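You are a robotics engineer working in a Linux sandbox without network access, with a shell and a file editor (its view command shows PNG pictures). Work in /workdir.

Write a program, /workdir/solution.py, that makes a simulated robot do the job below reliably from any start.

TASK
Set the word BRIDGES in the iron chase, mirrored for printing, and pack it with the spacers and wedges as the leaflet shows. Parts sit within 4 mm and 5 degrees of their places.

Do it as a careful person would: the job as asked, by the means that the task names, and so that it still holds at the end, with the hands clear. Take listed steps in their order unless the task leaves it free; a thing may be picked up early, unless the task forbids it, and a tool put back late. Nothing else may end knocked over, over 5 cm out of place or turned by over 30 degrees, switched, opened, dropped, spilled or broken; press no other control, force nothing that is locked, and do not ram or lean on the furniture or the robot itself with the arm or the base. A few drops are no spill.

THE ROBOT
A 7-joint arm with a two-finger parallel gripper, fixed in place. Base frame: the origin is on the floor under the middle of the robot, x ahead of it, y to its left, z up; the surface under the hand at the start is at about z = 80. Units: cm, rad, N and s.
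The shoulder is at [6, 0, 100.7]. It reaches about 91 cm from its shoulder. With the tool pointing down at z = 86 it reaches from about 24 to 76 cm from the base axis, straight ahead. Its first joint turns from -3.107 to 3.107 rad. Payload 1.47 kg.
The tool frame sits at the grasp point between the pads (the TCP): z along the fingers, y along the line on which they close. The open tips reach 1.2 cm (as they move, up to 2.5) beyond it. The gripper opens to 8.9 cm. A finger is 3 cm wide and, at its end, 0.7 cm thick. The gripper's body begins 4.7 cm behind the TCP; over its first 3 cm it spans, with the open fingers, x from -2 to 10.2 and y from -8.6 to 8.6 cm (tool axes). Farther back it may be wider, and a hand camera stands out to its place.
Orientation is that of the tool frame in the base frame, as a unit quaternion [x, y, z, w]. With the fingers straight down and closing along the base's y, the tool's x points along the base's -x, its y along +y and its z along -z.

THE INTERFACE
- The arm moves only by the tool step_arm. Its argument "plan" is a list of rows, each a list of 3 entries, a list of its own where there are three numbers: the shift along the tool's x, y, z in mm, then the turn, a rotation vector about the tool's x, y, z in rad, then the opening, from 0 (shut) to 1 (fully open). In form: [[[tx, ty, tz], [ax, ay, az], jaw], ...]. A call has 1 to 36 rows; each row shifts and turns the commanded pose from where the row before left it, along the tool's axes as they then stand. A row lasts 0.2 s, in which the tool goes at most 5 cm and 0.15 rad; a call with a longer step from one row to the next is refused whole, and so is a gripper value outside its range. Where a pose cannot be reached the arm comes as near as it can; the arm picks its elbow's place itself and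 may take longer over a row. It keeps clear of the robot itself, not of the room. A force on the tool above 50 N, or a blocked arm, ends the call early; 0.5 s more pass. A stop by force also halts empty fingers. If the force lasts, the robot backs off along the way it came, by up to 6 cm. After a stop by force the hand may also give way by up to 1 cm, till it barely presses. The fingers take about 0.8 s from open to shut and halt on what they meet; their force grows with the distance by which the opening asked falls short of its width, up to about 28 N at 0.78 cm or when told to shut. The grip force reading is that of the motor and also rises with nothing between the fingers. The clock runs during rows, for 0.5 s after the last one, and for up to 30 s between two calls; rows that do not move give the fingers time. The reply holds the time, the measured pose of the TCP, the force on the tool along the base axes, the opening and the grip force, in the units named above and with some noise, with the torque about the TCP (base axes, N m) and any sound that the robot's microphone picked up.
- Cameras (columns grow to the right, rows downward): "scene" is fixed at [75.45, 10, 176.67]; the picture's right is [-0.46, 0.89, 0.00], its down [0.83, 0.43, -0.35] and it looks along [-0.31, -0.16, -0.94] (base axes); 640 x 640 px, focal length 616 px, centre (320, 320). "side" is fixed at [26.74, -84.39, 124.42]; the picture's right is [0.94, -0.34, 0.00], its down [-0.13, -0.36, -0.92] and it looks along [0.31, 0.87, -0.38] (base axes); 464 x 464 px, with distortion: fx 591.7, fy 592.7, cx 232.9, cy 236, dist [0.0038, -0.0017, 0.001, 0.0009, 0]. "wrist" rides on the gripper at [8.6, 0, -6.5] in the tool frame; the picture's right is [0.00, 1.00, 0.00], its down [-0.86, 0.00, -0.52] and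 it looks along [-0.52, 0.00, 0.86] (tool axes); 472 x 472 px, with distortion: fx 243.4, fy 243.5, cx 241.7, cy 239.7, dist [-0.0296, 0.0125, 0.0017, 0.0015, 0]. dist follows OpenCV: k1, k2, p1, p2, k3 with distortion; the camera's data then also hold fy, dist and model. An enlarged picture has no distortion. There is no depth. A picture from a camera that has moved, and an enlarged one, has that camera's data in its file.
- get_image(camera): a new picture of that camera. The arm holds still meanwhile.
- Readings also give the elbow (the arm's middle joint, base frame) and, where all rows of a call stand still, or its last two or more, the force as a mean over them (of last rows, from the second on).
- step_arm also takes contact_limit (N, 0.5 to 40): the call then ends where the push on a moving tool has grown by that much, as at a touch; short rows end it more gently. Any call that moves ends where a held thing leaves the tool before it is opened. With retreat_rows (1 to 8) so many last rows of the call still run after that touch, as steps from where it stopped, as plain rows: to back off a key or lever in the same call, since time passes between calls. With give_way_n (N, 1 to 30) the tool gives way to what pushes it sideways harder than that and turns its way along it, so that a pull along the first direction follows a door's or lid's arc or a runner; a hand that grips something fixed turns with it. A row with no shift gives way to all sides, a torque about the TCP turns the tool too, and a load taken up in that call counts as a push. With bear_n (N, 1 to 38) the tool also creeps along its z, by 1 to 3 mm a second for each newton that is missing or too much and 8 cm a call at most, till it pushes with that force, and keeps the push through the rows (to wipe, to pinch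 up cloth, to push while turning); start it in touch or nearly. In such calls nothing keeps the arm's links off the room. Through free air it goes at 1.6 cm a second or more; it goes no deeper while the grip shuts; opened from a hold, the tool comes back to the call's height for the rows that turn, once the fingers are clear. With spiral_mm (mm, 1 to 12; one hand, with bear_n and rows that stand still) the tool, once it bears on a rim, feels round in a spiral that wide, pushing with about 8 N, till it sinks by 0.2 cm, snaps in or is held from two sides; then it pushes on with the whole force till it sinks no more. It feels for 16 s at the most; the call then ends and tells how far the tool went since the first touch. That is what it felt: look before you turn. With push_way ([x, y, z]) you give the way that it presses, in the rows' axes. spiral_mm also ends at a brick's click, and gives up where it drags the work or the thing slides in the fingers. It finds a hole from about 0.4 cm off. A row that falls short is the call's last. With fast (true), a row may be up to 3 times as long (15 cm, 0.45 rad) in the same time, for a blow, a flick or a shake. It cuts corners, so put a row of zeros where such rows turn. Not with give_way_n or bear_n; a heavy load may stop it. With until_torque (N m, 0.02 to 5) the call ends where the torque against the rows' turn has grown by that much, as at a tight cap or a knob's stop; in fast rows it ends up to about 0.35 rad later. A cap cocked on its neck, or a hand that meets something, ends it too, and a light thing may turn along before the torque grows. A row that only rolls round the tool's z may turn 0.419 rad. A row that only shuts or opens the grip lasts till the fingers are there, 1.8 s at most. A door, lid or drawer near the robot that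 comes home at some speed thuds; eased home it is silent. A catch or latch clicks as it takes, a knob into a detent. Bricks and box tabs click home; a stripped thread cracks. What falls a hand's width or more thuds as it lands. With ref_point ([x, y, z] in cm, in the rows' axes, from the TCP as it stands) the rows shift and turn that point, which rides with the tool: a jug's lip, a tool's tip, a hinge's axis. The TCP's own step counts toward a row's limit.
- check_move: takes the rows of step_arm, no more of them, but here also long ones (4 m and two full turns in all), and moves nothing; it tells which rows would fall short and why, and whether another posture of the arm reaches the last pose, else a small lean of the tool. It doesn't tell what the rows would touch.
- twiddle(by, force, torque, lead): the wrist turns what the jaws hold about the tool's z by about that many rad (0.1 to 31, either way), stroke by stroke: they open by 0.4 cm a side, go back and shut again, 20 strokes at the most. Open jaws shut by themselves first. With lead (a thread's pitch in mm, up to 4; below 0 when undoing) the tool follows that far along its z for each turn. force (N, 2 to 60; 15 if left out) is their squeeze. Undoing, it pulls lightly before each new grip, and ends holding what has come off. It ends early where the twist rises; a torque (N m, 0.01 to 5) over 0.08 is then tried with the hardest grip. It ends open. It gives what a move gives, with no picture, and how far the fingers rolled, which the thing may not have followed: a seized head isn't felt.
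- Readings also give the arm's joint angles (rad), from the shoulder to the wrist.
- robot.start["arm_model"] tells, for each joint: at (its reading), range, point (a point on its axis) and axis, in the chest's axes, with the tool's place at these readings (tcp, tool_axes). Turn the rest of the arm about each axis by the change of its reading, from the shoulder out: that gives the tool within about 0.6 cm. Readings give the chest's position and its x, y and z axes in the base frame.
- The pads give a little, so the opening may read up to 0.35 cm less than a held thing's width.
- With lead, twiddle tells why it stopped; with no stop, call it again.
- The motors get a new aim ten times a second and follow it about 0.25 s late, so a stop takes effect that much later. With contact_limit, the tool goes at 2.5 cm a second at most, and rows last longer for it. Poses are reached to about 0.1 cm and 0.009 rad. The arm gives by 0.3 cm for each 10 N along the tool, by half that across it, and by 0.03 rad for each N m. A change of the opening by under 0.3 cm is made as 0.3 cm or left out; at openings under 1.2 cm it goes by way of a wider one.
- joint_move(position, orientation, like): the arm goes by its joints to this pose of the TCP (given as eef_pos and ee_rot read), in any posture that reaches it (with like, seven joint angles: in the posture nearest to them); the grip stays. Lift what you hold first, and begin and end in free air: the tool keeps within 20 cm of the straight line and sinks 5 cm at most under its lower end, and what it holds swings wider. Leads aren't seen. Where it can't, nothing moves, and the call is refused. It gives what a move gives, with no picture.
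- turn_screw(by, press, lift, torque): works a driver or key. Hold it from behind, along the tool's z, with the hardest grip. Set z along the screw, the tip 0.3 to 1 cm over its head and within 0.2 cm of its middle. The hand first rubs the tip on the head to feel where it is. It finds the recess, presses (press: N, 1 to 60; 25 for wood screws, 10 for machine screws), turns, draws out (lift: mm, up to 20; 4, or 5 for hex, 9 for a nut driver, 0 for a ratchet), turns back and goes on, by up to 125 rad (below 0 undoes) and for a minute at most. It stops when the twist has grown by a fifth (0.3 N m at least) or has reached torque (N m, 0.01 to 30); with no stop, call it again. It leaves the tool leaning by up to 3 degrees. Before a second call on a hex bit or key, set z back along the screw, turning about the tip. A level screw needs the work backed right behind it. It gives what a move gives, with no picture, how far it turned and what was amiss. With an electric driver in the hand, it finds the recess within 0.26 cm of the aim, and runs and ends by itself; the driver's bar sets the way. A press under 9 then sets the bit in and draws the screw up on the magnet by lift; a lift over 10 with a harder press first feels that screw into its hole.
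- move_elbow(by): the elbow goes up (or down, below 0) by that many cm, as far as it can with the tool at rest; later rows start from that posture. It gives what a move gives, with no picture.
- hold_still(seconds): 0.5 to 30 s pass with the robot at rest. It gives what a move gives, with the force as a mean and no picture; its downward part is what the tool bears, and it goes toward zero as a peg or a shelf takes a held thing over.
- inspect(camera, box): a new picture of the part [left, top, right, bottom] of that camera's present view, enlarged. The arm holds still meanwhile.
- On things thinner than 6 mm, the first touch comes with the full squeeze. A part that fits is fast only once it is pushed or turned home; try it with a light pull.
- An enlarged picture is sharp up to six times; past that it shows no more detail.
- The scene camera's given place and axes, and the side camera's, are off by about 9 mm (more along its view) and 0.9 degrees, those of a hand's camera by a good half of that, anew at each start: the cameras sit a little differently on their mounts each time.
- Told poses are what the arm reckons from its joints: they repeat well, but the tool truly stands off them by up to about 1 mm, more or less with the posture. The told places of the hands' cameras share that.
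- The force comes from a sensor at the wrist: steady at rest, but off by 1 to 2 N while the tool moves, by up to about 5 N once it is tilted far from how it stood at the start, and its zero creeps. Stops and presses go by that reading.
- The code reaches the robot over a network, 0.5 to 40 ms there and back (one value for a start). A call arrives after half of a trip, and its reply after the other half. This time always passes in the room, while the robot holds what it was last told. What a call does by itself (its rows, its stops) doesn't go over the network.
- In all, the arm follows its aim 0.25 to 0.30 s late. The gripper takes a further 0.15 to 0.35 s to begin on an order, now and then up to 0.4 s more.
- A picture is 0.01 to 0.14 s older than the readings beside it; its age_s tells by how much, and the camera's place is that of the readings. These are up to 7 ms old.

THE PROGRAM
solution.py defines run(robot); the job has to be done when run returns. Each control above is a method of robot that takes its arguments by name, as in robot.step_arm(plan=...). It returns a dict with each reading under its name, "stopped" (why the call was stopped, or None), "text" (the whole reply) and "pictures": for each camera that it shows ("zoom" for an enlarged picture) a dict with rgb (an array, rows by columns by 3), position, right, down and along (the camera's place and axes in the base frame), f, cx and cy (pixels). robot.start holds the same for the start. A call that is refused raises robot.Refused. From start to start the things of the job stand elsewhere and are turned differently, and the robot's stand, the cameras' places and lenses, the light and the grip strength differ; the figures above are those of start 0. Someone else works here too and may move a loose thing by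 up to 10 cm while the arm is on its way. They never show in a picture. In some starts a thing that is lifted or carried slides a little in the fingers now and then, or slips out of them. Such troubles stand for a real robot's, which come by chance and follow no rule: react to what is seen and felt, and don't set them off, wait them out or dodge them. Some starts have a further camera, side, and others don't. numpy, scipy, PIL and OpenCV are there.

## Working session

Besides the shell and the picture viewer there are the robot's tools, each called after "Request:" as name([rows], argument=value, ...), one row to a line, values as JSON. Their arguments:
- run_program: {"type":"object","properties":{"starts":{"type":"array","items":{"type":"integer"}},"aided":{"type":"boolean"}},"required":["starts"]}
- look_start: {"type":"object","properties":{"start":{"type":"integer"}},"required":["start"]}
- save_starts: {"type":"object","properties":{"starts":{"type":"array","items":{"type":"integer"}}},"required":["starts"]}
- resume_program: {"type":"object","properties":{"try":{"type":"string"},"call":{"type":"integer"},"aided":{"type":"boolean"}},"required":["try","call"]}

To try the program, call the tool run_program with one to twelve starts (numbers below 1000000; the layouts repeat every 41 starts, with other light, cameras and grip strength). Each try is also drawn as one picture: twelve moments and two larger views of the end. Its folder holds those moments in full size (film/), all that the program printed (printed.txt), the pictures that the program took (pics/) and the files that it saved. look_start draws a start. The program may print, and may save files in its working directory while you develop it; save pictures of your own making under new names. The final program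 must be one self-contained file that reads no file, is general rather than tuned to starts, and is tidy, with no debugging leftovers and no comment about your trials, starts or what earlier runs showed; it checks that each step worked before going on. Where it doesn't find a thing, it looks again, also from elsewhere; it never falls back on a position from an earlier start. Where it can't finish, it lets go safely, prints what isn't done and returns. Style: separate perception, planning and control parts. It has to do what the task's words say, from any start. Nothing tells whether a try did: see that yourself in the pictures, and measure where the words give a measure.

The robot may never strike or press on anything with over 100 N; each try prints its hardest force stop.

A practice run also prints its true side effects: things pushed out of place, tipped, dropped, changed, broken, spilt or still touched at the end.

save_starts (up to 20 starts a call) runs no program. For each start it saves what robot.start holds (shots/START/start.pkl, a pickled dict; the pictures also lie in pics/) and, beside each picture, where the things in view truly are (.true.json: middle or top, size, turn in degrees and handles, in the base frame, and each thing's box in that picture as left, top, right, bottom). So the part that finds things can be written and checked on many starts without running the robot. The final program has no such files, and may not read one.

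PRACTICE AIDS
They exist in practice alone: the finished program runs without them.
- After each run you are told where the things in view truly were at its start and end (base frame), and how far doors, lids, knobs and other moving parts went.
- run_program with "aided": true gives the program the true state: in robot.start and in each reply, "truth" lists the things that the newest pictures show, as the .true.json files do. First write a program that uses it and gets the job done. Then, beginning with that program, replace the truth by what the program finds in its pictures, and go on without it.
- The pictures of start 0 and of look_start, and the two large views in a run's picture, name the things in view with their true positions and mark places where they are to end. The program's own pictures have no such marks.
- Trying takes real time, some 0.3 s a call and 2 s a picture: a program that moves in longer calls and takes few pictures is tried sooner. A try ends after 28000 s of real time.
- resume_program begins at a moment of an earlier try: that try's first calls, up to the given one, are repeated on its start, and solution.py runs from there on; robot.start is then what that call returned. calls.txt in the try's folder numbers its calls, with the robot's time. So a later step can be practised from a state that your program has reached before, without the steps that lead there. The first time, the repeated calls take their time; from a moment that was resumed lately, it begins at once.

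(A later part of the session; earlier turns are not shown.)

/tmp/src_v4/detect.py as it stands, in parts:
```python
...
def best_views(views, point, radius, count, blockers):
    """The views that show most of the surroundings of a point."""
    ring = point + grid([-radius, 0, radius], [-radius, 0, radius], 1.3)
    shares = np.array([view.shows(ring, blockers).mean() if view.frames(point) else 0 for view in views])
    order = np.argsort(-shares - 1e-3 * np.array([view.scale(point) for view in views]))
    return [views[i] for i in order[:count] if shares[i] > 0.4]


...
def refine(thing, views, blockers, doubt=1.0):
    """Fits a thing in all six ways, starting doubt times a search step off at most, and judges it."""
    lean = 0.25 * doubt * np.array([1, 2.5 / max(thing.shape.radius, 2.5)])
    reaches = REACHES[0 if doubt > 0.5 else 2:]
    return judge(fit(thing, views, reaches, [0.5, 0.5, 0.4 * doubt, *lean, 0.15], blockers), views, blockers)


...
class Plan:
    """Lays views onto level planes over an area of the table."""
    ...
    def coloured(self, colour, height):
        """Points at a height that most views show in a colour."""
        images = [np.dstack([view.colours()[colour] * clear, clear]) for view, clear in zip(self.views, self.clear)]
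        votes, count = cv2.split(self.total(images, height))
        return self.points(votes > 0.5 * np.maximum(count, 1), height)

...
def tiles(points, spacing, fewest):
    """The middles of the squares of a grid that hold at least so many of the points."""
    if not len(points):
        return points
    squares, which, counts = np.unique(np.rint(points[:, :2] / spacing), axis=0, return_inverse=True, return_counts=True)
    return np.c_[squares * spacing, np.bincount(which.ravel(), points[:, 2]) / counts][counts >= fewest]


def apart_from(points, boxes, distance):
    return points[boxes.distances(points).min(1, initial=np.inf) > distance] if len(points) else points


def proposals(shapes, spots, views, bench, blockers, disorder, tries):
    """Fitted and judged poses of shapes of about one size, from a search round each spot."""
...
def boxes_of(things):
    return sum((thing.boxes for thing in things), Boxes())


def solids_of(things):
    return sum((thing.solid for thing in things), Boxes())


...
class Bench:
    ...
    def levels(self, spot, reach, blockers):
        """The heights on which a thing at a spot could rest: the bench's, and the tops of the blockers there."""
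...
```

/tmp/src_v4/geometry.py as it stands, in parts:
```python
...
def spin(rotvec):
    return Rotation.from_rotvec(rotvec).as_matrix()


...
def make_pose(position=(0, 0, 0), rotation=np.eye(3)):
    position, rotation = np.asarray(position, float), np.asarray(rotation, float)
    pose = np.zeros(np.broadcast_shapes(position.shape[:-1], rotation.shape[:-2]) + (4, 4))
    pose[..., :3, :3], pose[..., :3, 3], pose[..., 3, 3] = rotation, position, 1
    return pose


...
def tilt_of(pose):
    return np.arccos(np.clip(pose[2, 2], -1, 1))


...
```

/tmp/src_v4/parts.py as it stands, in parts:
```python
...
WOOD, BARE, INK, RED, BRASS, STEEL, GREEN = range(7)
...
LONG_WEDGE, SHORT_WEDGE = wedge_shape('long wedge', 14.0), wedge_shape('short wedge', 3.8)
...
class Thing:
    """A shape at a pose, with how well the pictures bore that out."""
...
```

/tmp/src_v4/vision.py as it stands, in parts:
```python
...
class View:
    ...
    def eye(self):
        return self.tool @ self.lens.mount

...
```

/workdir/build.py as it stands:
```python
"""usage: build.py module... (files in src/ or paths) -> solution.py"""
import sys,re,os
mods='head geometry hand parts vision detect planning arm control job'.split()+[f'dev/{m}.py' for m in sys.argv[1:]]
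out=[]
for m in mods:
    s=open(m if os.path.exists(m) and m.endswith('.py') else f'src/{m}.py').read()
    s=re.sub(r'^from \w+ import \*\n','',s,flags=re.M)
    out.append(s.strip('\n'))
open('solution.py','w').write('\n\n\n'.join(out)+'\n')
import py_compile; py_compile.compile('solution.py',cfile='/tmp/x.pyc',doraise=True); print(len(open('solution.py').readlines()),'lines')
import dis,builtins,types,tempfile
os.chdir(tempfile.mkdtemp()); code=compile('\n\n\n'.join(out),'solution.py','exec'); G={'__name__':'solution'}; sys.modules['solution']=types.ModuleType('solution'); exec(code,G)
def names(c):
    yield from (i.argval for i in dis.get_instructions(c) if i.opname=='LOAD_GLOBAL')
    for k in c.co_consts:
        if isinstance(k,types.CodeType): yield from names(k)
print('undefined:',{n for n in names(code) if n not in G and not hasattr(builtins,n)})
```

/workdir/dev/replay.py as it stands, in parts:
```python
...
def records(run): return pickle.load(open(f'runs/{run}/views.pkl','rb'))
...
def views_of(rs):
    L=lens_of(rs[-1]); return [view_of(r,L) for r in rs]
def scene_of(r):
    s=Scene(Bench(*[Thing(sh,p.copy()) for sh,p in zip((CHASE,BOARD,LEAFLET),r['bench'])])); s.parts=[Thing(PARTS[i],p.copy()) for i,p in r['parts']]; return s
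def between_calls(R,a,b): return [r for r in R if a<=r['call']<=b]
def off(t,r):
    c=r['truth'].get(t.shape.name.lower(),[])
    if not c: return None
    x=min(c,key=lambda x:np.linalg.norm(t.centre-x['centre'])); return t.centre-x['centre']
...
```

```bash
cd /workdir; cat dev/chaos.py dev/trace.py; cat dev/ctx.sh; python3 build.py chaos trace; df -h /workdir | tail -1
```

```text
from job import *
# practice only: lets parts fall out of the fingers on the way, to exercise the recovery
import zlib
_C = dict(left=4, rng=None, last=None)
_follow = Mover.follow
def _chaos(s, way, **how):
    if _C['rng'] is None: _C['rng'] = np.random.default_rng(zlib.crc32(s.arm.robot.start['pictures']['wrist']['rgb'].tobytes()))
    rng = _C['rng']
    if s.part and how.get('step') == 3.0 and _C['left'] and rng.random() < {'letter': .17, 'spacer': .4, 'wedge': .45}[s.part.shape.kind] * (.3 if s.part.shape is _C['last'] else 1):
        _C['left'] -= 1; _C['last'] = s.part.shape; arm = s.arm
        st = arm.spread(way, 3.0, .14); n = int(rng.integers(1, len(st) + 1)); st = st[max(0, 0):n][:34]
        rows = arm.rows(st); k = max(len(rows) - 2, 0)
        for r in rows[k:]: r[2] = min((s.grip.width + .8) / WIDEST_GAP, 1)
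        arm.read(arm.robot.step_arm(plan=rows + [[[0, 0, 0], [0, 0, 0], rows[-1][2]]] * 2)); arm.aim = st[-1]
        _log('CHAOS drop', s.part.shape.name, arm.aim); print('chaos', s.part.shape.name)
        arm.follow([arm.aim + [0, 0, 2.5, 0, 0, 0]]) if setattr(arm, 'opening', s.grip.width + .8) is None else 0
        arm.set_gap(0)
        return _follow(s, [arm.aim])
    return _follow(s, way, **how)
Mover.follow = _chaos
from job import *
import pickle, time, traceback
np.set_printoptions(precision=2, suppress=True, linewidth=220)
_L = open('trace.txt', 'w'); _S = dict(depth=0, truth={}, calls=0, t=0, views=[], comp=None)
def _log(*a): print(f"{_S['calls']:4d} {_S['t']:5.0f} " + ' ' * _S['depth'] + ' '.join(str(x) for x in a), file=_L, flush=True)
def _nm(t): return t.shape.name if isinstance(t, Thing) else getattr(t, 'name', '')
def _true(t):
    c = [x for x in _S['truth'].get(t.shape.name.lower(), [])]
    if not c: return ''
    x = min(c, key=lambda x: np.linalg.norm(t.centre - x['centre'])); return f" true-off {t.centre - x['centre']} yaw {x.get('yaw')} tilt {x.get('tilt')}"
def _th(t): return f"{t.shape.name} {t.centre} yaw {np.degrees(yaw_of(t.pose)):.0f} tilt {np.degrees(tilt_of(t.pose)):.0f} m{t.match:.2f}/{t.evidence:.0f}" + _true(t)
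class _Robot:
    def __init__(s, r): s.r = r; s.start = r.start; s.Refused = r.Refused
    def __getattr__(s, n):
        def f(**k):
            r = getattr(s.r, n)(**k); _S['calls'] += 1; _S['t'] = r.get('t', _S['t'])
            T = {}
            for x in r.get('truth', []):
                if 'centre' in x: T.setdefault(x['name'].replace(' block', '').replace('iron ', ''), []).append(x)
            _S['truth'].update(T)
            if n == 'step_arm' and (r['stopped'] or 'contact_limit' in k or 'bear_n' in k):
                _log(f"> {len(k['plan'])}r lim {k.get('contact_limit')} at {r['eef_pos']} F {r['force']} gap {r['finger_gap']}", str(r['stopped'] or '')[:110])
            if 'joint angles' in r: _S['q'] = np.round(r['joint angles'], 1)
            if n == 'joint_move': _log('joint_move', _S['q'])
            if n == 'check_move' and r.get('would fall short'): _log('> short', str(r['would fall short'])[:160])
            return r
        return f
def _wrap(cls, name, after=None):
    old = getattr(cls, name)
    def f(self, *a, **k):
        _log(name, *[_nm(x) for x in a if _nm(x)]); _S['depth'] += 1; t0 = time.process_time()
        try:
            r = old(self, *a, **k)
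            if after: after(self, r, *a)
            return r
        except Setback as e: (getattr(e, 'seen', 0) or _log('SETBACK', e)); e.seen = 1; raise
        finally: _S['depth'] -= 1
    setattr(cls, name, f)
def _parts(s, *a):
    for p in s.scene.parts: _log(_th(p))
    _log('clutter', s.scene.clutter.centres[:, :2].round(0).tolist()[:12], len(s.scene.clutter))
def _forme(s, *a):
    c = _S['comp']; o = []
    for sl, p in assign(c.slots, c.scene).items():
        if p and c.scene.in_chase(p, 1):
            e = sl.error(p, c.scene.bench.chase); ok = sl.is_filled_by(p, c.scene.bench.chase)
            o.append(f"{sl.name.replace('letter ', '')} {e[0][0]:.2f},{e[0][1]:.2f}" + (f",z{e[0][2]:.2f}" if abs(e[0][2]) > .1 else '') + (f" {np.degrees(e[1]).round(0)}" if np.linalg.norm(e[1]) > .025 else '') + (f' m{p.match:.2f}' if p.match < .65 else '') + ('' if ok else ' NOT'))
    _log('FORME', ' | '.join(o))
_wrap(Scout, 'find_bench', lambda s, r: [_log(_th(t)) for t in vars(s.scene.bench).values()] if r else 0)
_wrap(Scout, 'survey', _parts); _wrap(Scout, 'examine', lambda s, r, p, *a: _log(_th(p), len(r), 'views')); _wrap(Scout, 'check_forme', _forme)
_wrap(Handler, 'pick', lambda s, r, p, *a: _log(r and f"gap {s.arm.gap} open {s.mover.grip.opening:.1f} stance {s.arm.aim} q {_S['q']}"))
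for _n in 'advance recover set_aside'.split(): _wrap(Compositor, _n)
for _n in 'set_in put_down snug roll_over drag'.split(): _wrap(Handler, _n)
_work = Compositor.work
def _w(s):
    try: _work(s)
    except Exception: _log(traceback.format_exc()); raise
Compositor.work = _w
_fit_held = fit_held
def fit_held(part, view, gap):
    r = _fit_held(part, view, gap); d = inverse(view.tool) @ r.pose @ inverse(part.pose) @ view.tool
    _log('held', view.tool[:3, :3].T @ (r.centre - part.centre), np.degrees(rotvec_of(d[:3, :3])).round(1), _th(r)); return r
_refit = Scene.refit_chase
def _rf(s, *v):
    b = s.bench.chase.pose.copy(); r = _refit(s, *v); c = s.bench.chase
    _log('chase', r, (c.pose - b)[:2, 3], f'{np.degrees(yaw_of(c.pose) - yaw_of(b)):.1f} m{c.match:.2f}'); return r
Scene.refit_chase = _rf
_snap = Scout.snap
def _sn(s, point, radius):
    old = s.arm.picture; got = []
    s.arm.picture = lambda *a: got.append(old(*a)) or got[0]
    v = _snap(s, point, radius); del s.arm.picture
    p = dict(got[0]); p['rgb'] = cv2.imencode('.jpg', p['rgb'], [1, 97, cv2.IMWRITE_JPEG_SAMPLING_FACTOR, cv2.IMWRITE_JPEG_SAMPLING_FACTOR_444])[1]
    sc = s.scene; b = sc.bench
    _S['views'].append(dict(call=_S['calls'], pic=p, tool=s.arm.tool.copy(), gap=s.arm.gap, mount=s.lens.mount.copy(), told=s.lens.told, white=s.lens.white,
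        parts=[(PARTS.index(t.shape), t.pose.copy()) for t in sc.parts], bench=b and [t.pose.copy() for t in vars(b).values()], truth=dict(_S['truth']), radius=radius))
    return v
Scout.snap = _sn
_init = Compositor.__init__
def _in(s, r): _init(s, r); _S['comp'] = s
Compositor.__init__ = _in
_run = run
def run(robot):
    try: _run(_Robot(robot))
    except Exception: _log(traceback.format_exc()); print(traceback.format_exc()[-700:])
    print('calls', _S['calls'], 't', _S['t'], 'cpu', round(time.process_time()))
    pickle.dump(_S['views'], open('views.pkl', 'wb'))
#!/bin/bash
# ctx.sh run from to : trace lines between call numbers
awk -v a=$2 -v b=$3 '$1>=a && $1<=b' runs/$1/trace.txt | grep -v -E '^ *[0-9]+ +[0-9]+ +(letter .|long|short) .*m0\.[6-9].* tilt 0$|clutter' | sed -E 's/stopped in row ([0-9]+): the force on the tool changed.*/STOP \1/; s/ +/ /g' | cut -c1-${4:-170}
2250 lines
undefined: set()
/dev/vda        252G  4.0G   78G   5% /
```

Request:
run_program(starts=[7,12,16,18,19,0], aided=true)

```text
start 7: the program ran to its end; ended at 1038 s after 815 calls; force stops 0; side effects: none; picture: runs/019_start7/film.png
truly, at the start (base frame, cm): long spacer middle [55.6, -32.8, 82.3], turned -90.0 degrees; letter b block middle [46.1, 19.4, 82.7], turned 156.0 degrees; letter r block middle [57.2, 22.8, 82.7], turned 52.0 degrees; letter i block middle [47.5, 7.0, 82.7], turned 9.0 degrees; letter d block middle [39.7, 23.3, 82.7], turned 19.0 degrees; letter g block middle [44.6, 7.9, 82.7], turned -87.0 degrees; letter e block middle [53.6, 14.4, 82.7], turned -90.0 degrees; letter s block middle [41.7, -38.6, 82.7], turned -98.0 degrees; short spacer middle [46.0, -30.0, 82.3], turned 105.0 degrees; long spacer middle [50.9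, -32.8, 82.3], turned -90.0 degrees; short wedge middle [42.5, -1.6, 83.4], turned -90.0 degrees; long wedge middle [43.1, -16.6, 83.4], turned 89.0 degrees; typesetting board middle [49.1, -9.1, 80.7], turned -90.0 degrees; iron chase middle [52.3, -9.1, 82.1], turned -90.0 degrees
truly, at the end (base frame, cm): long spacer middle [55.8, -9.1, 82.7], turned -90.0 degrees; letter b block middle [53.1, -17.8, 83.1], turned -90.0 degrees; letter r block middle [53.1, -15.1, 83.1], turned -90.0 degrees; letter i block middle [53.1, -13.1, 83.1], turned 90.0 degrees; letter d block middle [53.1, -11.1, 83.1], turned -90.0 degrees; letter g block middle [53.1, -8.2, 83.1], turned -90.0 degrees; letter e block middle [53.1, -5.7, 83.1], turned -90.0 degrees; letter s block middle [53.1, -3.4, 83.1], turned -90.0 degrees; short spacer middle [53.1, -1.5, 82.7], turned -180.0 degrees; long spacer middle [50.4, -9.1, 82.7], turned -89.0 degrees; short wedge middle [53.1, 0.2, 83.8], turned -180.0 degrees; long wedge middle [49.0, -9.1, 83.8], turned 90.0 degrees; iron chase middle [52.3, -9.1, 82.1], turned -90.0 degrees; typesetting board middle [49.1, -9.1, 80.7], turned -90.0 degrees; printing forme leaflet middle [69.4, -10.5, 93.3], turned -90.0 degrees; loan card middle [53.0, 30.0, 80.1], turned -180.0 degrees
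truly, parts that move: label printer print key slides from 0 (shut) to 3 (open) mm: -0 at the start, -0 to -0 on the way, -0 at the end; booklet stapler lever turns from 0 (shut) to 48 (open) degrees: -0 at the start, -0 to -0 on the way, -0 at the end; embossing press lever turns from 0 (shut) to 48 (open) degrees: -0 at the start, -0 to -0 on the way, -0 at the end
chaos long spacer
Looking again: the long spacer slipped out.
Looking again: the fingers did not close on the letter B as they should.
chaos letter S
Looking again: the letter S slipped out.
chaos short spacer
Looking again: the short spacer slipped out.
chaos short spacer
Looking again: the short spacer slipped out.
BRIDGES is set and packed.
calls 815 t 1038.4 cpu 81

start 12: the program ran to its end; ended at 1796 s after 1486 calls; force stops 0; side effects: none; picture: runs/019_start12/film.png
truly, at the start (base frame, cm): long spacer middle [60.6, -37.8, 82.3], turned -90.0 degrees; letter b block middle [49.6, 9.4, 82.7], turned -86.0 degrees; letter r block middle [57.2, 18.7, 82.7], turned 78.0 degrees; letter i block middle [57.6, 2.6, 82.7], turned 75.0 degrees; letter d block middle [48.1, 19.7, 82.7], turned -50.0 degrees; letter g block middle [46.5, 4.3, 82.7], turned -51.0 degrees; letter e block middle [63.1, 15.5, 82.7], turned -147.0 degrees; letter s block middle [52.1, -50.9, 81.2], turned 9.0 degrees; short spacer middle [55.3, -42.5, 82.3], turned 5.0 degrees; long spacer middle [45.4, -40.0, 82.3], turned 7.0 degrees; short wedge middle [47.5, -6.6, 83.4], turned -90.0 degrees; long wedge middle [49.8, -28.9, 83.4], turned -5.0 degrees; loan card middle [58.0, 25.0, 80.1], turned -180.0 degrees; ink pad middle [62.0, 38.0, 80.8], turned -90.0 degrees; rubber stamp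 middle [72.0, 26.0, 83.9], turned 90.0 degrees; rechargeable battery middle [63.0, 50.0, 82.4], turned 90.0 degrees
truly, at the end (base frame, cm): long spacer middle [60.8, -14.1, 82.7], turned -90.0 degrees; letter b block middle [58.1, -22.8, 83.1], turned -90.0 degrees; letter r block middle [58.1, -20.1, 83.1], turned -90.0 degrees; letter i block middle [58.1, -18.1, 83.1], turned 90.0 degrees; letter d block middle [58.1, -16.1, 83.1], turned -90.0 degrees; letter g block middle [58.1, -13.2, 83.1], turned -90.0 degrees; letter e block middle [58.1, -10.7, 83.1], turned -90.0 degrees; letter s block middle [58.1, -8.4, 83.1], turned 90.0 degrees; short spacer middle [58.1, -6.5, 82.7], turned -180.0 degrees; long spacer middle [55.4, -14.1, 82.7], turned 90.0 degrees; short wedge middle [55.6, -5.3, 85.4], turned -22.0 degrees; long wedge middle [54.0, -14.0, 83.8], turned -90.0 degrees; typesetting board middle [54.1, -14.1, 80.7], turned -90.0 degrees; iron chase middle [57.3, -14.1, 82.1], turned -90.0 degrees; printing forme leaflet middle [74.4, -15.5, 93.3], turned -90.0 degrees; loan card middle [58.0, 25.0, 80.1], turned -180.0 degrees
truly, parts that move: label printer print key slides from 0 (shut) to 3 (open) mm: -0 at the start, -0 to -0 on the way, -0 at the end; blue mailer left side turns from 90 (shut) to 0 (open) degrees: 0 at the start, 0 to 0 on the way, 0 at the end; label printer delete key slides from 0 (shut) to 3 (open) mm: -0 at the start, -0 to -0 on the way, -0 at the end; hole punch lever turns from 0 (shut) to 48 (open) degrees: -0 at the start, -0 to -0 on the way, -0 at the end; label printer r key slides from 0 (shut) to 3 (open) mm: -0 at the start, -0 to -0 on the way, -0 at the end; label printer z key slides from 0 (shut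) to 3 (open) mm: -0 at the start, -0 to -0 on the way, -0 at the end
chaos long spacer
Looking again: the long spacer slipped out.
chaos letter D
Looking again: the letter D slipped out.
chaos short spacer
Looking again: the short spacer slipped out.
chaos short wedge
Looking again: the short wedge slipped out.
Not in place: short wedge.
calls 1486 t 1795.8 cpu 335

start 16: the program ran to its end; ended at 1040 s after 840 calls; force stops 0; side effects: none; picture: runs/019_start16/film.png
truly, at the start (base frame, cm): long spacer middle [55.6, -32.8, 82.3], turned -90.0 degrees; letter b block middle [44.6, 14.4, 82.7], turned -86.0 degrees; letter r block middle [63.3, 14.6, 81.2], turned -41.0 degrees; letter i block middle [53.6, 7.9, 82.7], turned -88.0 degrees; letter d block middle [47.1, 24.4, 82.7], turned -9.0 degrees; letter g block middle [44.6, 7.9, 82.7], turned -87.0 degrees; letter e block middle [56.7, 16.3, 82.7], turned 170.0 degrees; letter s block middle [42.8, -31.8, 82.7], turned 133.0 degrees; short spacer middle [43.6, -27.5, 82.3], turned -90.0 degrees; long spacer middle [49.5, -39.9, 82.3], turned 102.0 degrees; short wedge middle [42.5, -1.6, 83.4], turned -90.0 degrees; long wedge middle [42.5, -14.1, 83.4], turned -90.0 degrees; typesetting board middle [49.1, -9.1, 80.7], turned -90.0 degrees; iron chase middle [52.3, -9.1, 82.1], turned -90.0 degrees; printing forme leaflet middle [69.4, -10.5, 93.3], turned -90.0 degrees
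truly, at the end (base frame, cm): long spacer middle [55.8, -9.1, 82.7], turned -90.0 degrees; letter b block middle [53.1, -17.8, 83.1], turned -90.0 degrees; letter r block middle [53.1, -15.1, 83.1], turned -90.0 degrees; letter i block middle [53.1, -13.1, 83.1], turned -90.0 degrees; letter d block middle [53.1, -11.1, 83.1], turned -90.0 degrees; letter g block middle [53.1, -8.2, 83.1], turned -90.0 degrees; letter e block middle [53.1, -5.7, 83.1], turned -90.0 degrees; letter s block middle [53.1, -3.4, 83.1], turned -90.0 degrees; short spacer middle [53.1, -1.5, 82.7], turned -180.0 degrees; long spacer middle [50.4, -9.1, 82.7], turned 91.0 degrees; short wedge middle [53.1, 0.1, 83.8], turned -179.0 degrees; long wedge middle [49.0, -9.1, 83.8], turned -90.0 degrees; iron chase middle [52.3, -9.1, 82.1], turned -90.0 degrees; typesetting board middle [49.1, -9.1, 80.7], turned -90.0 degrees; printing forme leaflet middle [69.4, -10.5, 93.3], turned -90.0 degrees; loan card middle [53.0, 30.0, 80.1], turned -180.0 degrees
truly, parts that move: label printer print key slides from 0 (shut) to 3 (open) mm: -0 at the start, -0 to -0 on the way, -0 at the end; booklet stapler lever turns from 0 (shut) to 48 (open) degrees: -0 at the start, -0 to -0 on the way, -0 at the end; embossing press lever turns from 0 (shut) to 48 (open) degrees: -0 at the start, -0 to -0 on the way, -0 at the end
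chaos letter R
Looking again: the letter R slipped out.
chaos letter G
Looking again: the letter G slipped out.
chaos letter S
Looking again: the letter S slipped out.
chaos long spacer
Looking again: the long spacer slipped out.
BRIDGES is set and packed.
calls 840 t 1040.2 cpu 78

start 18: the program ran to its end; ended at 1103 s after 856 calls; force stops 0; side effects: none; picture: runs/019_start18/film.png
truly, at the start (base frame, cm): long spacer middle [60.6, -32.8, 82.3], turned -90.0 degrees; letter b block middle [49.6, 14.4, 82.7], turned -86.0 degrees; letter r block middle [67.7, 23.2, 81.2], turned -2.0 degrees; letter i block middle [55.1, 8.6, 82.7], turned 37.0 degrees; letter d block middle [45.3, 19.5, 82.7], turned 126.0 degrees; letter g block middle [45.2, 9.8, 82.7], turned 13.0 degrees; letter e block middle [57.9, 23.8, 82.7], turned -99.0 degrees; letter s block middle [46.9, -37.2, 82.7], turned -11.0 degrees; short spacer middle [47.0, -44.9, 80.8], turned -31.0 degrees; long spacer middle [54.7, -34.0, 82.3], turned 96.0 degrees; short wedge middle [47.5, -1.6, 83.4], turned -90.0 degrees; long wedge middle [47.5, -14.1, 83.4], turned -90.0 degrees; typesetting board middle [54.1, -9.1, 80.7], turned -90.0 degrees; iron chase middle [57.3, -9.1, 82.1], turned -90.0 degrees; printing forme leaflet middle [74.4, -10.5, 93.3], turned -90.0 degrees
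truly, at the end (base frame, cm): long spacer middle [60.8, -9.1, 82.7], turned -90.0 degrees; letter b block middle [58.1, -17.8, 83.1], turned -90.0 degrees; letter r block middle [58.1, -15.1, 83.1], turned -90.0 degrees; letter i block middle [58.1, -13.1, 83.1], turned 90.0 degrees; letter d block middle [58.1, -11.1, 83.1], turned -90.0 degrees; letter g block middle [58.1, -8.2, 83.1], turned -90.0 degrees; letter e block middle [58.1, -5.7, 83.1], turned -90.0 degrees; letter s block middle [58.1, -3.4, 83.1], turned -90.0 degrees; short spacer middle [58.1, -1.5, 82.7], turned 0.0 degrees; long spacer middle [55.4, -9.1, 82.7], turned 91.0 degrees; short wedge middle [58.0, 0.1, 83.8], turned 1.0 degrees; long wedge middle [53.9, -9.0, 83.8], turned -90.0 degrees; typesetting board middle [54.1, -9.1, 80.7], turned -90.0 degrees; iron chase middle [57.3, -9.1, 82.1], turned -90.0 degrees; printing forme leaflet middle [74.4, -10.5, 93.3], turned -90.0 degrees; loan card middle [58.0, 30.0, 80.1], turned -180.0 degrees
truly, parts that move: label printer print key slides from 0 (shut) to 3 (open) mm: -0 at the start, -0 to -0 on the way, -0 at the end; embossing press lever turns from 0 (shut) to 48 (open) degrees: -0 at the start, -0 to -0 on the way, -0 at the end
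chaos letter E
Looking again: the letter E slipped out.
chaos letter S
Looking again: the letter S slipped out.
chaos long spacer
Looking again: the long spacer slipped out.
chaos short wedge
Looking again: the short wedge slipped out.
BRIDGES is set and packed.
calls 856 t 1102.6 cpu 70

start 19: the program ran to its end; ended at 1207 s after 947 calls; force stops 0; side effects: none; picture: runs/019_start19/film.png
truly, at the start (base frame, cm): long spacer middle [60.6, -37.8, 82.3], turned -90.0 degrees; letter b block middle [47.3, 14.2, 82.7], turned 64.0 degrees; letter r block middle [68.8, 11.0, 81.2], turned 4.0 degrees; letter i block middle [54.0, 5.1, 82.7], turned 14.0 degrees; letter d block middle [50.5, 23.1, 81.5], turned 1.0 degrees; letter g block middle [49.6, 2.9, 82.7], turned -87.0 degrees; letter e block middle [60.4, 16.5, 82.7], turned -4.0 degrees; letter s block middle [48.2, -40.9, 82.7], turned -173.0 degrees; short spacer middle [49.6, -28.9, 82.3], turned 32.0 degrees; long spacer middle [46.1, -45.7, 82.3], turned 5.0 degrees; short wedge middle [47.5, -6.6, 83.4], turned -90.0 degrees; long wedge middle [47.5, -19.1, 83.4], turned -90.0 degrees
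truly, at the end (base frame, cm): long spacer middle [60.8, -14.1, 82.7], turned -90.0 degrees; letter b block middle [58.1, -22.8, 83.1], turned -90.0 degrees; letter r block middle [58.1, -20.1, 83.1], turned -90.0 degrees; letter i block middle [58.1, -18.1, 83.1], turned 90.0 degrees; letter d block middle [58.1, -16.1, 83.1], turned -90.0 degrees; letter g block middle [58.1, -13.2, 83.1], turned -90.0 degrees; letter e block middle [58.1, -10.7, 83.1], turned -90.0 degrees; letter s block middle [58.1, -8.4, 83.1], turned -90.0 degrees; short spacer middle [58.1, -6.5, 82.7], turned 180.0 degrees; long spacer middle [55.4, -14.1, 82.7], turned 91.0 degrees; short wedge middle [58.0, -5.0, 83.8], turned -180.0 degrees; long wedge middle [53.9, -14.1, 83.8], turned -90.0 degrees; typesetting board middle [54.1, -14.1, 80.7], turned -90.0 degrees; iron chase middle [57.3, -14.1, 82.1], turned -90.0 degrees; printing forme leaflet middle [74.4, -15.5, 93.3], turned -90.0 degrees; loan card middle [58.0, 25.0, 80.1], turned -180.0 degrees
truly, parts that move: label printer print key slides from 0 (shut) to 3 (open) mm: -0 at the start, -0 to -0 on the way, -0 at the end; hole punch lever turns from 0 (shut) to 48 (open) degrees: -0 at the start, -0 to -0 on the way, -0 at the end; embossing press lever turns from 0 (shut) to 48 (open) degrees: -0 at the start, -0 to -0 on the way, -0 at the end
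Looking again: the letter E is not where it was.
chaos letter E
Looking again: the letter E slipped out.
chaos short spacer
Looking again: the short spacer slipped out.
chaos long spacer
Looking again: the long spacer slipped out.
chaos long wedge
Looking again: the long wedge slipped out.
Looking again: the long wedge slipped out.
BRIDGES is set and packed.
calls 947 t 1206.7 cpu 119

start 0: the program ran to its end; ended at 1072 s after 837 calls; force stops 0; side effects: none; picture: runs/019_start0/film.png
truly, at the start (base frame, cm): long spacer middle [60.6, -32.8, 82.3], turned -90.0 degrees; letter b block middle [49.6, 14.4, 82.7], turned -86.0 degrees; letter r block middle [67.2, 19.2, 81.2], turned 167.0 degrees; letter i block middle [56.9, 6.6, 82.7], turned 81.0 degrees; letter d block middle [41.6, 24.5, 81.2], turned 109.0 degrees; letter g block middle [49.6, 7.9, 82.7], turned -87.0 degrees; letter e block middle [58.2, 24.3, 82.7], turned 71.0 degrees; letter s block middle [45.1, -36.8, 82.7], turned -126.0 degrees; short spacer middle [49.0, -23.5, 82.3], turned 108.0 degrees; long spacer middle [55.9, -32.8, 82.3], turned -90.0 degrees; short wedge middle [47.5, -1.6, 83.4], turned -90.0 degrees; long wedge middle [47.5, -14.1, 83.4], turned -90.0 degrees; iron chase middle [57.3, -9.1, 82.1], turned -90.0 degrees; typesetting board middle [54.1, -9.1, 80.7], turned -90.0 degrees; printing forme leaflet middle [74.4, -10.5, 93.3], turned -90.0 degrees; loan card middle [58.0, 30.0, 80.1], turned -180.0 degrees
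truly, at the end (base frame, cm): long spacer middle [60.8, -9.1, 82.7], turned -90.0 degrees; letter b block middle [58.1, -17.8, 83.1], turned -90.0 degrees; letter r block middle [58.1, -15.1, 83.1], turned -90.0 degrees; letter i block middle [58.1, -13.1, 83.1], turned 90.0 degrees; letter d block middle [58.1, -11.1, 83.1], turned -90.0 degrees; letter g block middle [58.1, -8.2, 83.1], turned -90.0 degrees; letter e block middle [58.1, -5.7, 83.1], turned -90.0 degrees; letter s block middle [58.1, -3.4, 83.1], turned -90.0 degrees; short spacer middle [58.1, -1.5, 82.7], turned -180.0 degrees; long spacer middle [55.4, -9.0, 82.7], turned -89.0 degrees; short wedge middle [58.0, 0.0, 83.8], turned 180.0 degrees; long wedge middle [53.9, -9.0, 83.8], turned -90.0 degrees; typesetting board middle [54.1, -9.1, 80.7], turned -90.0 degrees; iron chase middle [57.3, -9.1, 82.1], turned -90.0 degrees; printing forme leaflet middle [74.4, -10.5, 93.3], turned -90.0 degrees; loan card middle [58.0, 30.0, 80.1], turned -180.0 degrees
truly, parts that move: label printer print key slides from 0 (shut) to 3 (open) mm: -0 at the start, -0 to -0 on the way, -0 at the end; embossing press lever turns from 0 (shut) to 48 (open) degrees: -0 at the start, -0 to -0 on the way, -0 at the end
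chaos long spacer
Looking again: the long spacer slipped out.
chaos letter S
Looking again: the letter S slipped out.
chaos short spacer
Looking again: the short spacer slipped out.
chaos short spacer
Looking again: the short spacer slipped out.
BRIDGES is set and packed.
calls 837 t 1072.5 cpu 79
```

```bash
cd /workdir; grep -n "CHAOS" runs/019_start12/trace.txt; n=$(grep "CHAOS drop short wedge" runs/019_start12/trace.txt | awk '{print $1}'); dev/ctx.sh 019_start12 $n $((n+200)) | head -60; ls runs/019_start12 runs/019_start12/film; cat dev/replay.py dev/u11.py
```

```text
24: 117   128   CHAOS drop long spacer [ 60.11 -29.75  88.42   1.57   0.02   0.  ]
129: 317   392   CHAOS drop letter D [49.23 14.66 90.81  2.17 -0.    0.  ]
257: 560   716   CHAOS drop short spacer [ 55.99 -29.45  90.78  -0.37  -0.     0.  ]
357: 751   971   CHAOS drop short wedge [56.01 -5.13 90.26  1.33  0.   -0.17]
 751 971 CHAOS drop short wedge [56.01 -5.13 90.26 1.33 0. -0.17]
 754 974 SETBACK the short wedge slipped out
 754 974 recover
 755 975 survey
 773 988 short spacer [58.3 -6.51 82.69] yaw 0 tilt 0 m0.66/3 true-off [ 0.2 -0.01 -0.01] yaw -180.0 tilt 180
 773 988 check_forme
 779 1011 chase True [-0.02 -0.04] -0.1 m0.56
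 779 1011 FORME far spacer -0.01,0.01 | B -0.02,0.03 m0.63 | R -0.02,0.03 | I 0.00,0.04 | D 0.04,0.03 | G 0.05,0.02 | E 0.04,0.02 | S 0.06,0.02 | short spacer 0.11,0.09 [
 779 1011 advance short wedge
 779 1011 survey
 827 1052 long spacer [ 55.41 -14.1 82.69] yaw -90 tilt 0 m0.46/7 true-off [ 0.01 0. -0.01] yaw 90.0 tilt 0
 827 1052 short spacer [58.23 -6.51 82.69] yaw 1 tilt 0 m0.47/2 true-off [ 0.13 -0.01 -0.01] yaw -180.0 tilt 180
 827 1052 advance short wedge
 827 1052 survey
 872 1106 long spacer [ 55.41 -14.1 82.69] yaw -90 tilt 0 m0.46/7 true-off [ 0.01 0. -0.01] yaw 90.0 tilt 0
 872 1106 short spacer [58.23 -6.51 82.69] yaw 1 tilt 0 m0.47/2 true-off [ 0.13 -0.01 -0.01] yaw -180.0 tilt 180
 872 1106 advance short wedge
 872 1106 survey
 920 1153 long spacer [ 55.41 -14.1 82.69] yaw -90 tilt 0 m0.46/7 true-off [ 0.01 0. -0.01] yaw 90.0 tilt 0
 920 1153 short spacer [58.23 -6.51 82.69] yaw 1 tilt 0 m0.47/2 true-off [ 0.13 -0.01 -0.01] yaw -180.0 tilt 180
 920 1153 advance short wedge
 920 1153 survey
runs/019_start12:
calls.txt
film
film.png
pics
printed.txt
solution.py
trace.txt
views.pkl

runs/019_start12/film:
00_0s.png
01_52s.png
02_119s.png
03_168s.png
04_264s.png
05_413s.png
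06_636s.png
07_830s.png
08_1026s.png
09_1201s.png
10_1486s.png
11_1796s.png
"""Replay helpers: views.pkl of a traced run -> View objects, scenes, truths"""
from data import *
from planning import *
def records(run): return pickle.load(open(f'runs/{run}/views.pkl','rb'))
def lens_of(r):
    L=Lens.__new__(Lens); L.told=r['told']; L.mount=r['mount'].copy(); L.white=r['white']; L.focal=243.4; L.centre=np.array([241.7,239.7]); L.size=np.array([472,472]); return L
def view_of(r,lens=None):
    p=dict(r['pic']); p['rgb']=cv2.imdecode(p['rgb'],1); v=View(p,r['tool'],r['gap'],lens or lens_of(r)); v.call=r['call']; return v
def views_of(rs):
    L=lens_of(rs[-1]); return [view_of(r,L) for r in rs]
def scene_of(r):
    s=Scene(Bench(*[Thing(sh,p.copy()) for sh,p in zip((CHASE,BOARD,LEAFLET),r['bench'])])); s.parts=[Thing(PARTS[i],p.copy()) for i,p in r['parts']]; return s
def between_calls(R,a,b): return [r for r in R if a<=r['call']<=b]
def off(t,r):
    c=r['truth'].get(t.shape.name.lower(),[])
    if not c: return None
    x=min(c,key=lambda x:np.linalg.norm(t.centre-x['centre'])); return t.centre-x['centre']
def named(s,n): return [p for p in s.parts if p.shape.name==n]
from replay import *
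import detect
def surv(run,a,b,half,dist,drop=None):
    R=records(run); rs=[r for r in between_calls(R,a,b) if r['radius']!=np.inf]; V=views_of(rs); s=scene_of(rs[-1])
    mid=np.mean([v.eye[:3,3]+v.eye[:3,2]*dist for v in V],0)
    plan=Plan(V,mid,np.array(half)+.3*dist,s.bench.table,s.bench.leaflet.solid)
    known=[p for p in s.parts if p.shape.name!=drop]
    t=time.time(); f,l=find_parts(without(PARTS,known),V,plan,s.bench,known)
    print(run,a,f'{time.time()-t:.0f}s missing',[x.name for x in without(PARTS,known+f)],[(x.shape.name,round(x.match,2),round(np.degrees(tilt_of(x.pose))),off(x,rs[-1])) for x in f if x.match<.62 or tilt_of(x.pose)>.2])
if __name__=='__main__':
    surv('018_start7',525,552,(8,8),27); surv('018_start7',559,603,(14,40),38)
    for s in (3,9,10,14): surv(f'018_start{s}',38,101,(14,40),38)
    surv('017_start8',38,101,(14,40),38)
```

View /workdir/runs/019_start12/film.png

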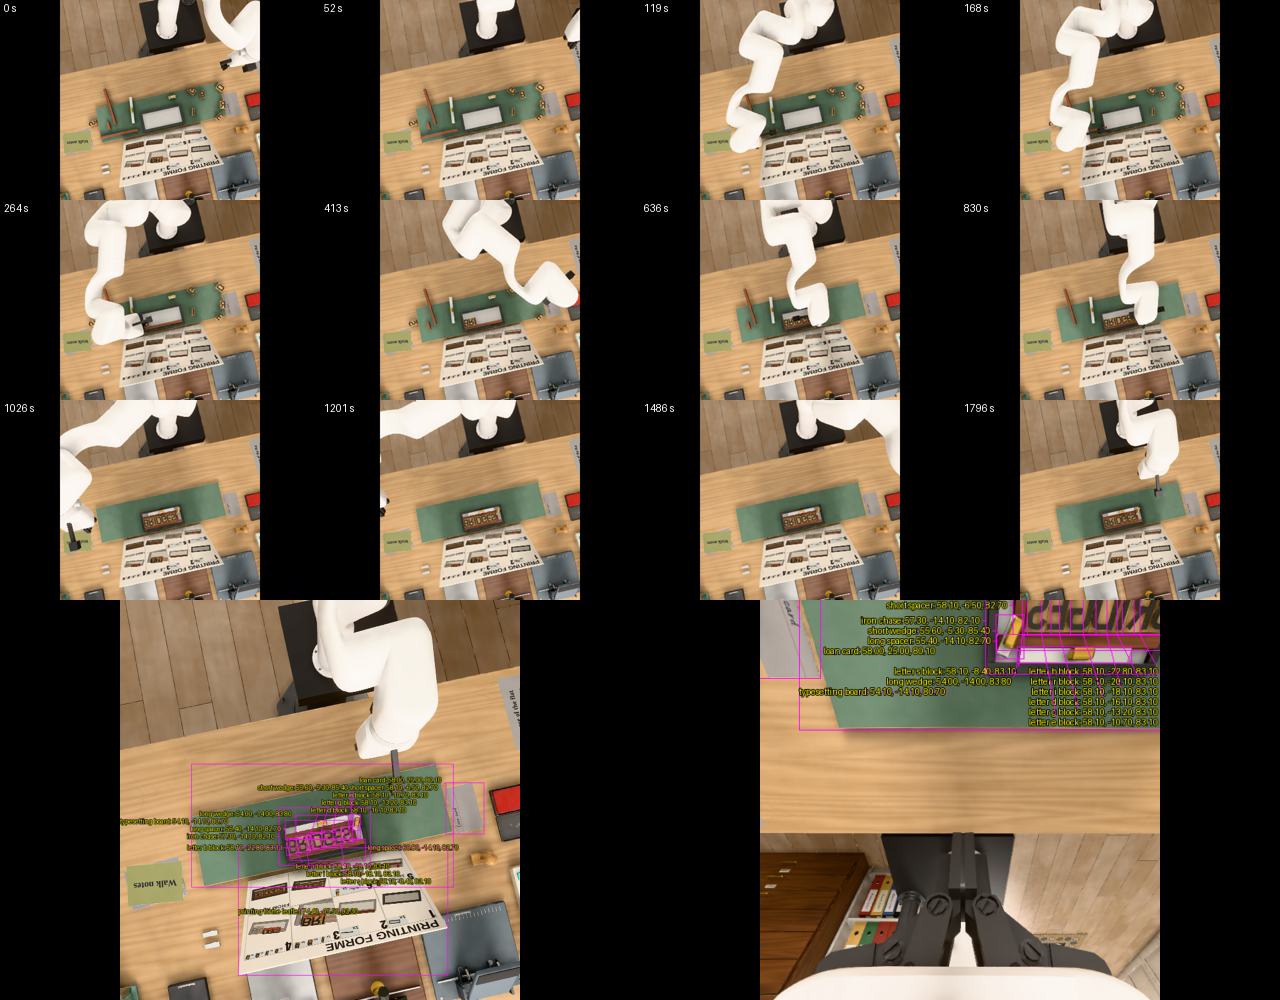

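```bash
cd /workdir; cat > dev/u12.py <<'E'
from replay import *
import detect
run='019_start12'
R=records(run)
for a,b,half,dist in ((755,773,(8,8),27),(779,827,(14,40),38)):
    rs=[r for r in between_calls(R,a,b) if r['radius']!=np.inf]; V=views_of(rs); s=scene_of(rs[-1])
    mid=np.mean([v.eye[:3,3]+v.eye[:3,2]*dist for v in V],0)
    plan=Plan(V,mid,np.array(half)+.3*dist,s.bench.table,s.bench.leaflet.solid)
    known=s.parts
    seeds=np.concatenate([plan.coloured(BRASS,h) for h in (1.4,3.,5.)])
    pts=apart_from(seeds,boxes_of(known),.8); spots=tiles(pts,2.4,6)
    print(len(V),len(seeds),len(pts),spots.round(1))
    for h in (5,6,7): 
        p=plan.coloured(BRASS,h); p=p[np.linalg.norm(p[:,:2]-[55.6,-5.3],axis=1)<4]; print(h,len(p))
    bl=s.bench.solid+solids_of(known)
    for d in (0,1):
        th=proposals([SHORT_WEDGE],spots,V,s.bench,bl,d,6)
        print([(round(t.match,2),round(t.evidence),off(t,rs[-1]).round(1),round(np.degrees(tilt_of(t.pose)))) for t in th])
    print(s.bench.levels(np.array([55.6,-5.3,0]),2,bl))
    t=Thing(SHORT_WEDGE,make_pose([55.6,-5.3,83.47],spin(Z*np.radians(-22))))
    vs=best_views(V,t.centre,2,5,bl); t=refine(t,vs,bl); print('true',t.match,t.evidence,off(t,rs[-1]),len(vs))
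E
cd dev; cat data.py | head -40; cd ..; python3 dev/u12.py
```

```text
import pickle,glob,sys,time
sys.path.insert(0,'src'); sys.path.insert(0,'dev')
import numpy as np, cv2
np.set_printoptions(precision=2,suppress=True,linewidth=200)
RUNS={int(f.split('start')[1].split('/')[0]):f for f in sorted(glob.glob('runs/0*/survey.pkl'))}
def load(s): return pickle.load(open(RUNS[s],'rb'))
def sheet(ims,cols,name='pics/m1.png'):
    h=max(i.shape[0] for i in ims); w=max(i.shape[1] for i in ims); rows=-(-len(ims)//cols); m=np.zeros((rows*h,cols*w,3),'u1')
    for k,i in enumerate(ims):
        if i.ndim==2: i=np.dstack([i]*3)
        m[k//cols*h:k//cols*h+i.shape[0],k%cols*w:k%cols*w+i.shape[1]]=np.clip(i,0,255)
    cv2.imwrite(name,m[...,::-1])
def views(D):
    from vision import Lens,View,make_pose,Rotation
    st=D['start']; lens=Lens(st['pictures']['wrist'],make_pose(st['eef_pos'],Rotation.from_quat(st['ee_rot']).as_matrix()))
    return lens,{tag:View(p,T,g,lens) for tag,p,T,g in D['log'] if tag!='scene'}
def true_thing(t):
    import parts as P
    n=t['name']; S={s.name.lower():s for s in P.LETTERS+[P.LONG_SPACER,P.SHORT_SPACER,P.LONG_WEDGE,P.SHORT_WEDGE]}
    S.update({'iron chase':P.CHASE,'typesetting board':P.BOARD})
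    s=S.get(n.replace(' block',''))
    if n=='printing forme leaflet': return P.Thing(P.LEAFLET,P.make_pose([t['centre'][0]-9.65,t['centre'][1],80],P.spin(P.Z*np.radians(t['yaw']))))
    if s is None: return None
    T=P.Thing(s,P.make_pose([*t['centre'][:2],t['foot_top_z'][0]],P.spin(P.Z*np.radians(t['yaw'])))); T.t=t; return T
def truths(D): return [x for l in D['truth'].values() for x in map(true_thing,l) if x]
def draw(view,things,blockers=None,up=2):
    from vision import showing,Boxes
    im=cv2.resize(view.rgb.astype('u1'),None,fx=up,fy=up,interpolation=cv2.INTER_CUBIC)
    for t in things:
        seen,m=showing(view,t,blockers or Boxes()); seen&=m.colours<0
        for u in view.project(m.points[seen]): cv2.circle(im,tuple(int(x) for x in ((u+.5)*up-.5)*16),10,(255,0,255),-1,cv2.LINE_AA,4)
    return im
def cut(view,im,P,half,n=200,up=2):
    u=(view.project(np.array(P))+.5)*up; w=half*view.scale(np.array(P))*up
    M=np.array([[n/2/w,0,n/2-u[0]*n/2/w],[0,n/2/w,n/2-u[1]*n/2/w]]); return cv2.warpAffine(im,M,(n,n),flags=cv2.INTER_LINEAR)
6 420 96 [[ 55.2  -4.8  85. ]
 [ 57.6 -21.6  85. ]
 [ 57.6 -16.8  85. ]]
5 54
6 80
7 87
[(np.float64(0.57), 7, array([ 0.,  0., -0.]), 3), (np.float64(0.04), -5, array([-1.5, -0.6, -2.5]), 9), (np.float64(0.08), -4, array([  2.1, -12.1,   0.6]), 2), (np.float64(0.03), -6, array([  1.3, -15.9,   0.5]), 3), (np.float64(0.12), -2, array([  2.2, -12.1,  -0.2]), 8), (np.float64(0.04), -5, array([  2.8, -16.7,   0.7]), 3)]
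[(np.float64(0.58), 7, array([-0.,  0.,  0.]), 1), (np.float64(0.35), 3, array([-0.3,  0.1, -0.1]), 12), (np.float64(0.31), 2, array([-0. ,  0. , -0.6]), 21), (np.float64(0.11), -2, array([  2.4, -12.2,  -1.1]), 31), (np.float64(0.1), -2, array([  2.4, -12.3,  -1.3]), 31), (np.float64(0.12), -2, array([  2.6, -12.1,  -0.9]), 28)]
[np.float64(81.89551488068828), np.float64(81.52551488068828), np.float64(83.49735746710036)]
true 0.5798197580977357 7.139092466214083 [-0.01  0.02  0.02] 5
17 747 633 [[ 24.    2.4  83.7]
 [ 24.   16.8  84. ]
 [ 55.2  -4.8  85. ]
 [ 64.8 -14.4  83.8]
 [ 64.8 -12.   84. ]
 [ 64.8  -9.6  83.9]
 [ 64.8  -7.2  83.9]
 [ 64.8  -4.8  84. ]
 [ 64.8  -2.4  84.1]
 [ 64.8   0.   83.9]
 [ 64.8   2.4  84.3]
 [ 64.8   4.8  84.2]
 [ 69.6  26.4  81.9]
 [ 72.   24.   83.3]
 [ 72.   26.4  82.4]]
5 39
6 89
7 82
[(np.float64(0.57), 7, array([-0., -0.,  0.]), 2), (np.float64(0.07), -4, array([ 8.6,  9. , -3.3]), 10), (np.float64(0.08), -2, array([ 9.9,  6.2, -3.7]), 1), (np.float64(0.1), -3, array([ 9.7,  1.8, -1.9]), 3), (np.float64(0.1), -3, array([ 9.7, -8.3, -1.9]), 4), (np.float64(0.05), -5, array([ 9.8, -3.6, -3.4]), 5)]
[(np.float64(0.57), 7, array([-0., -0.,  0.]), 2), (np.float64(0.33), 2, array([0.1, 0.2, 0.1]), 8), (np.float64(0.57), 7, array([-0., -0.,  0.]), 2), (np.float64(0.1), -2, array([ 9.5, -8.4, -1.7]), 13), (np.float64(0.14), 0, array([ 8.4,  1.8, -1.6]), 178), (np.float64(0.09), -3, array([ 9.5, -6.1, -1.6]), 12)]
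[np.float64(81.89551488068828), np.float64(81.52551488068828), np.float64(83.4887998182055)]
true 0.570318522513764 7.206522548041187 [-0.01 -0.01  0.04] 5
```

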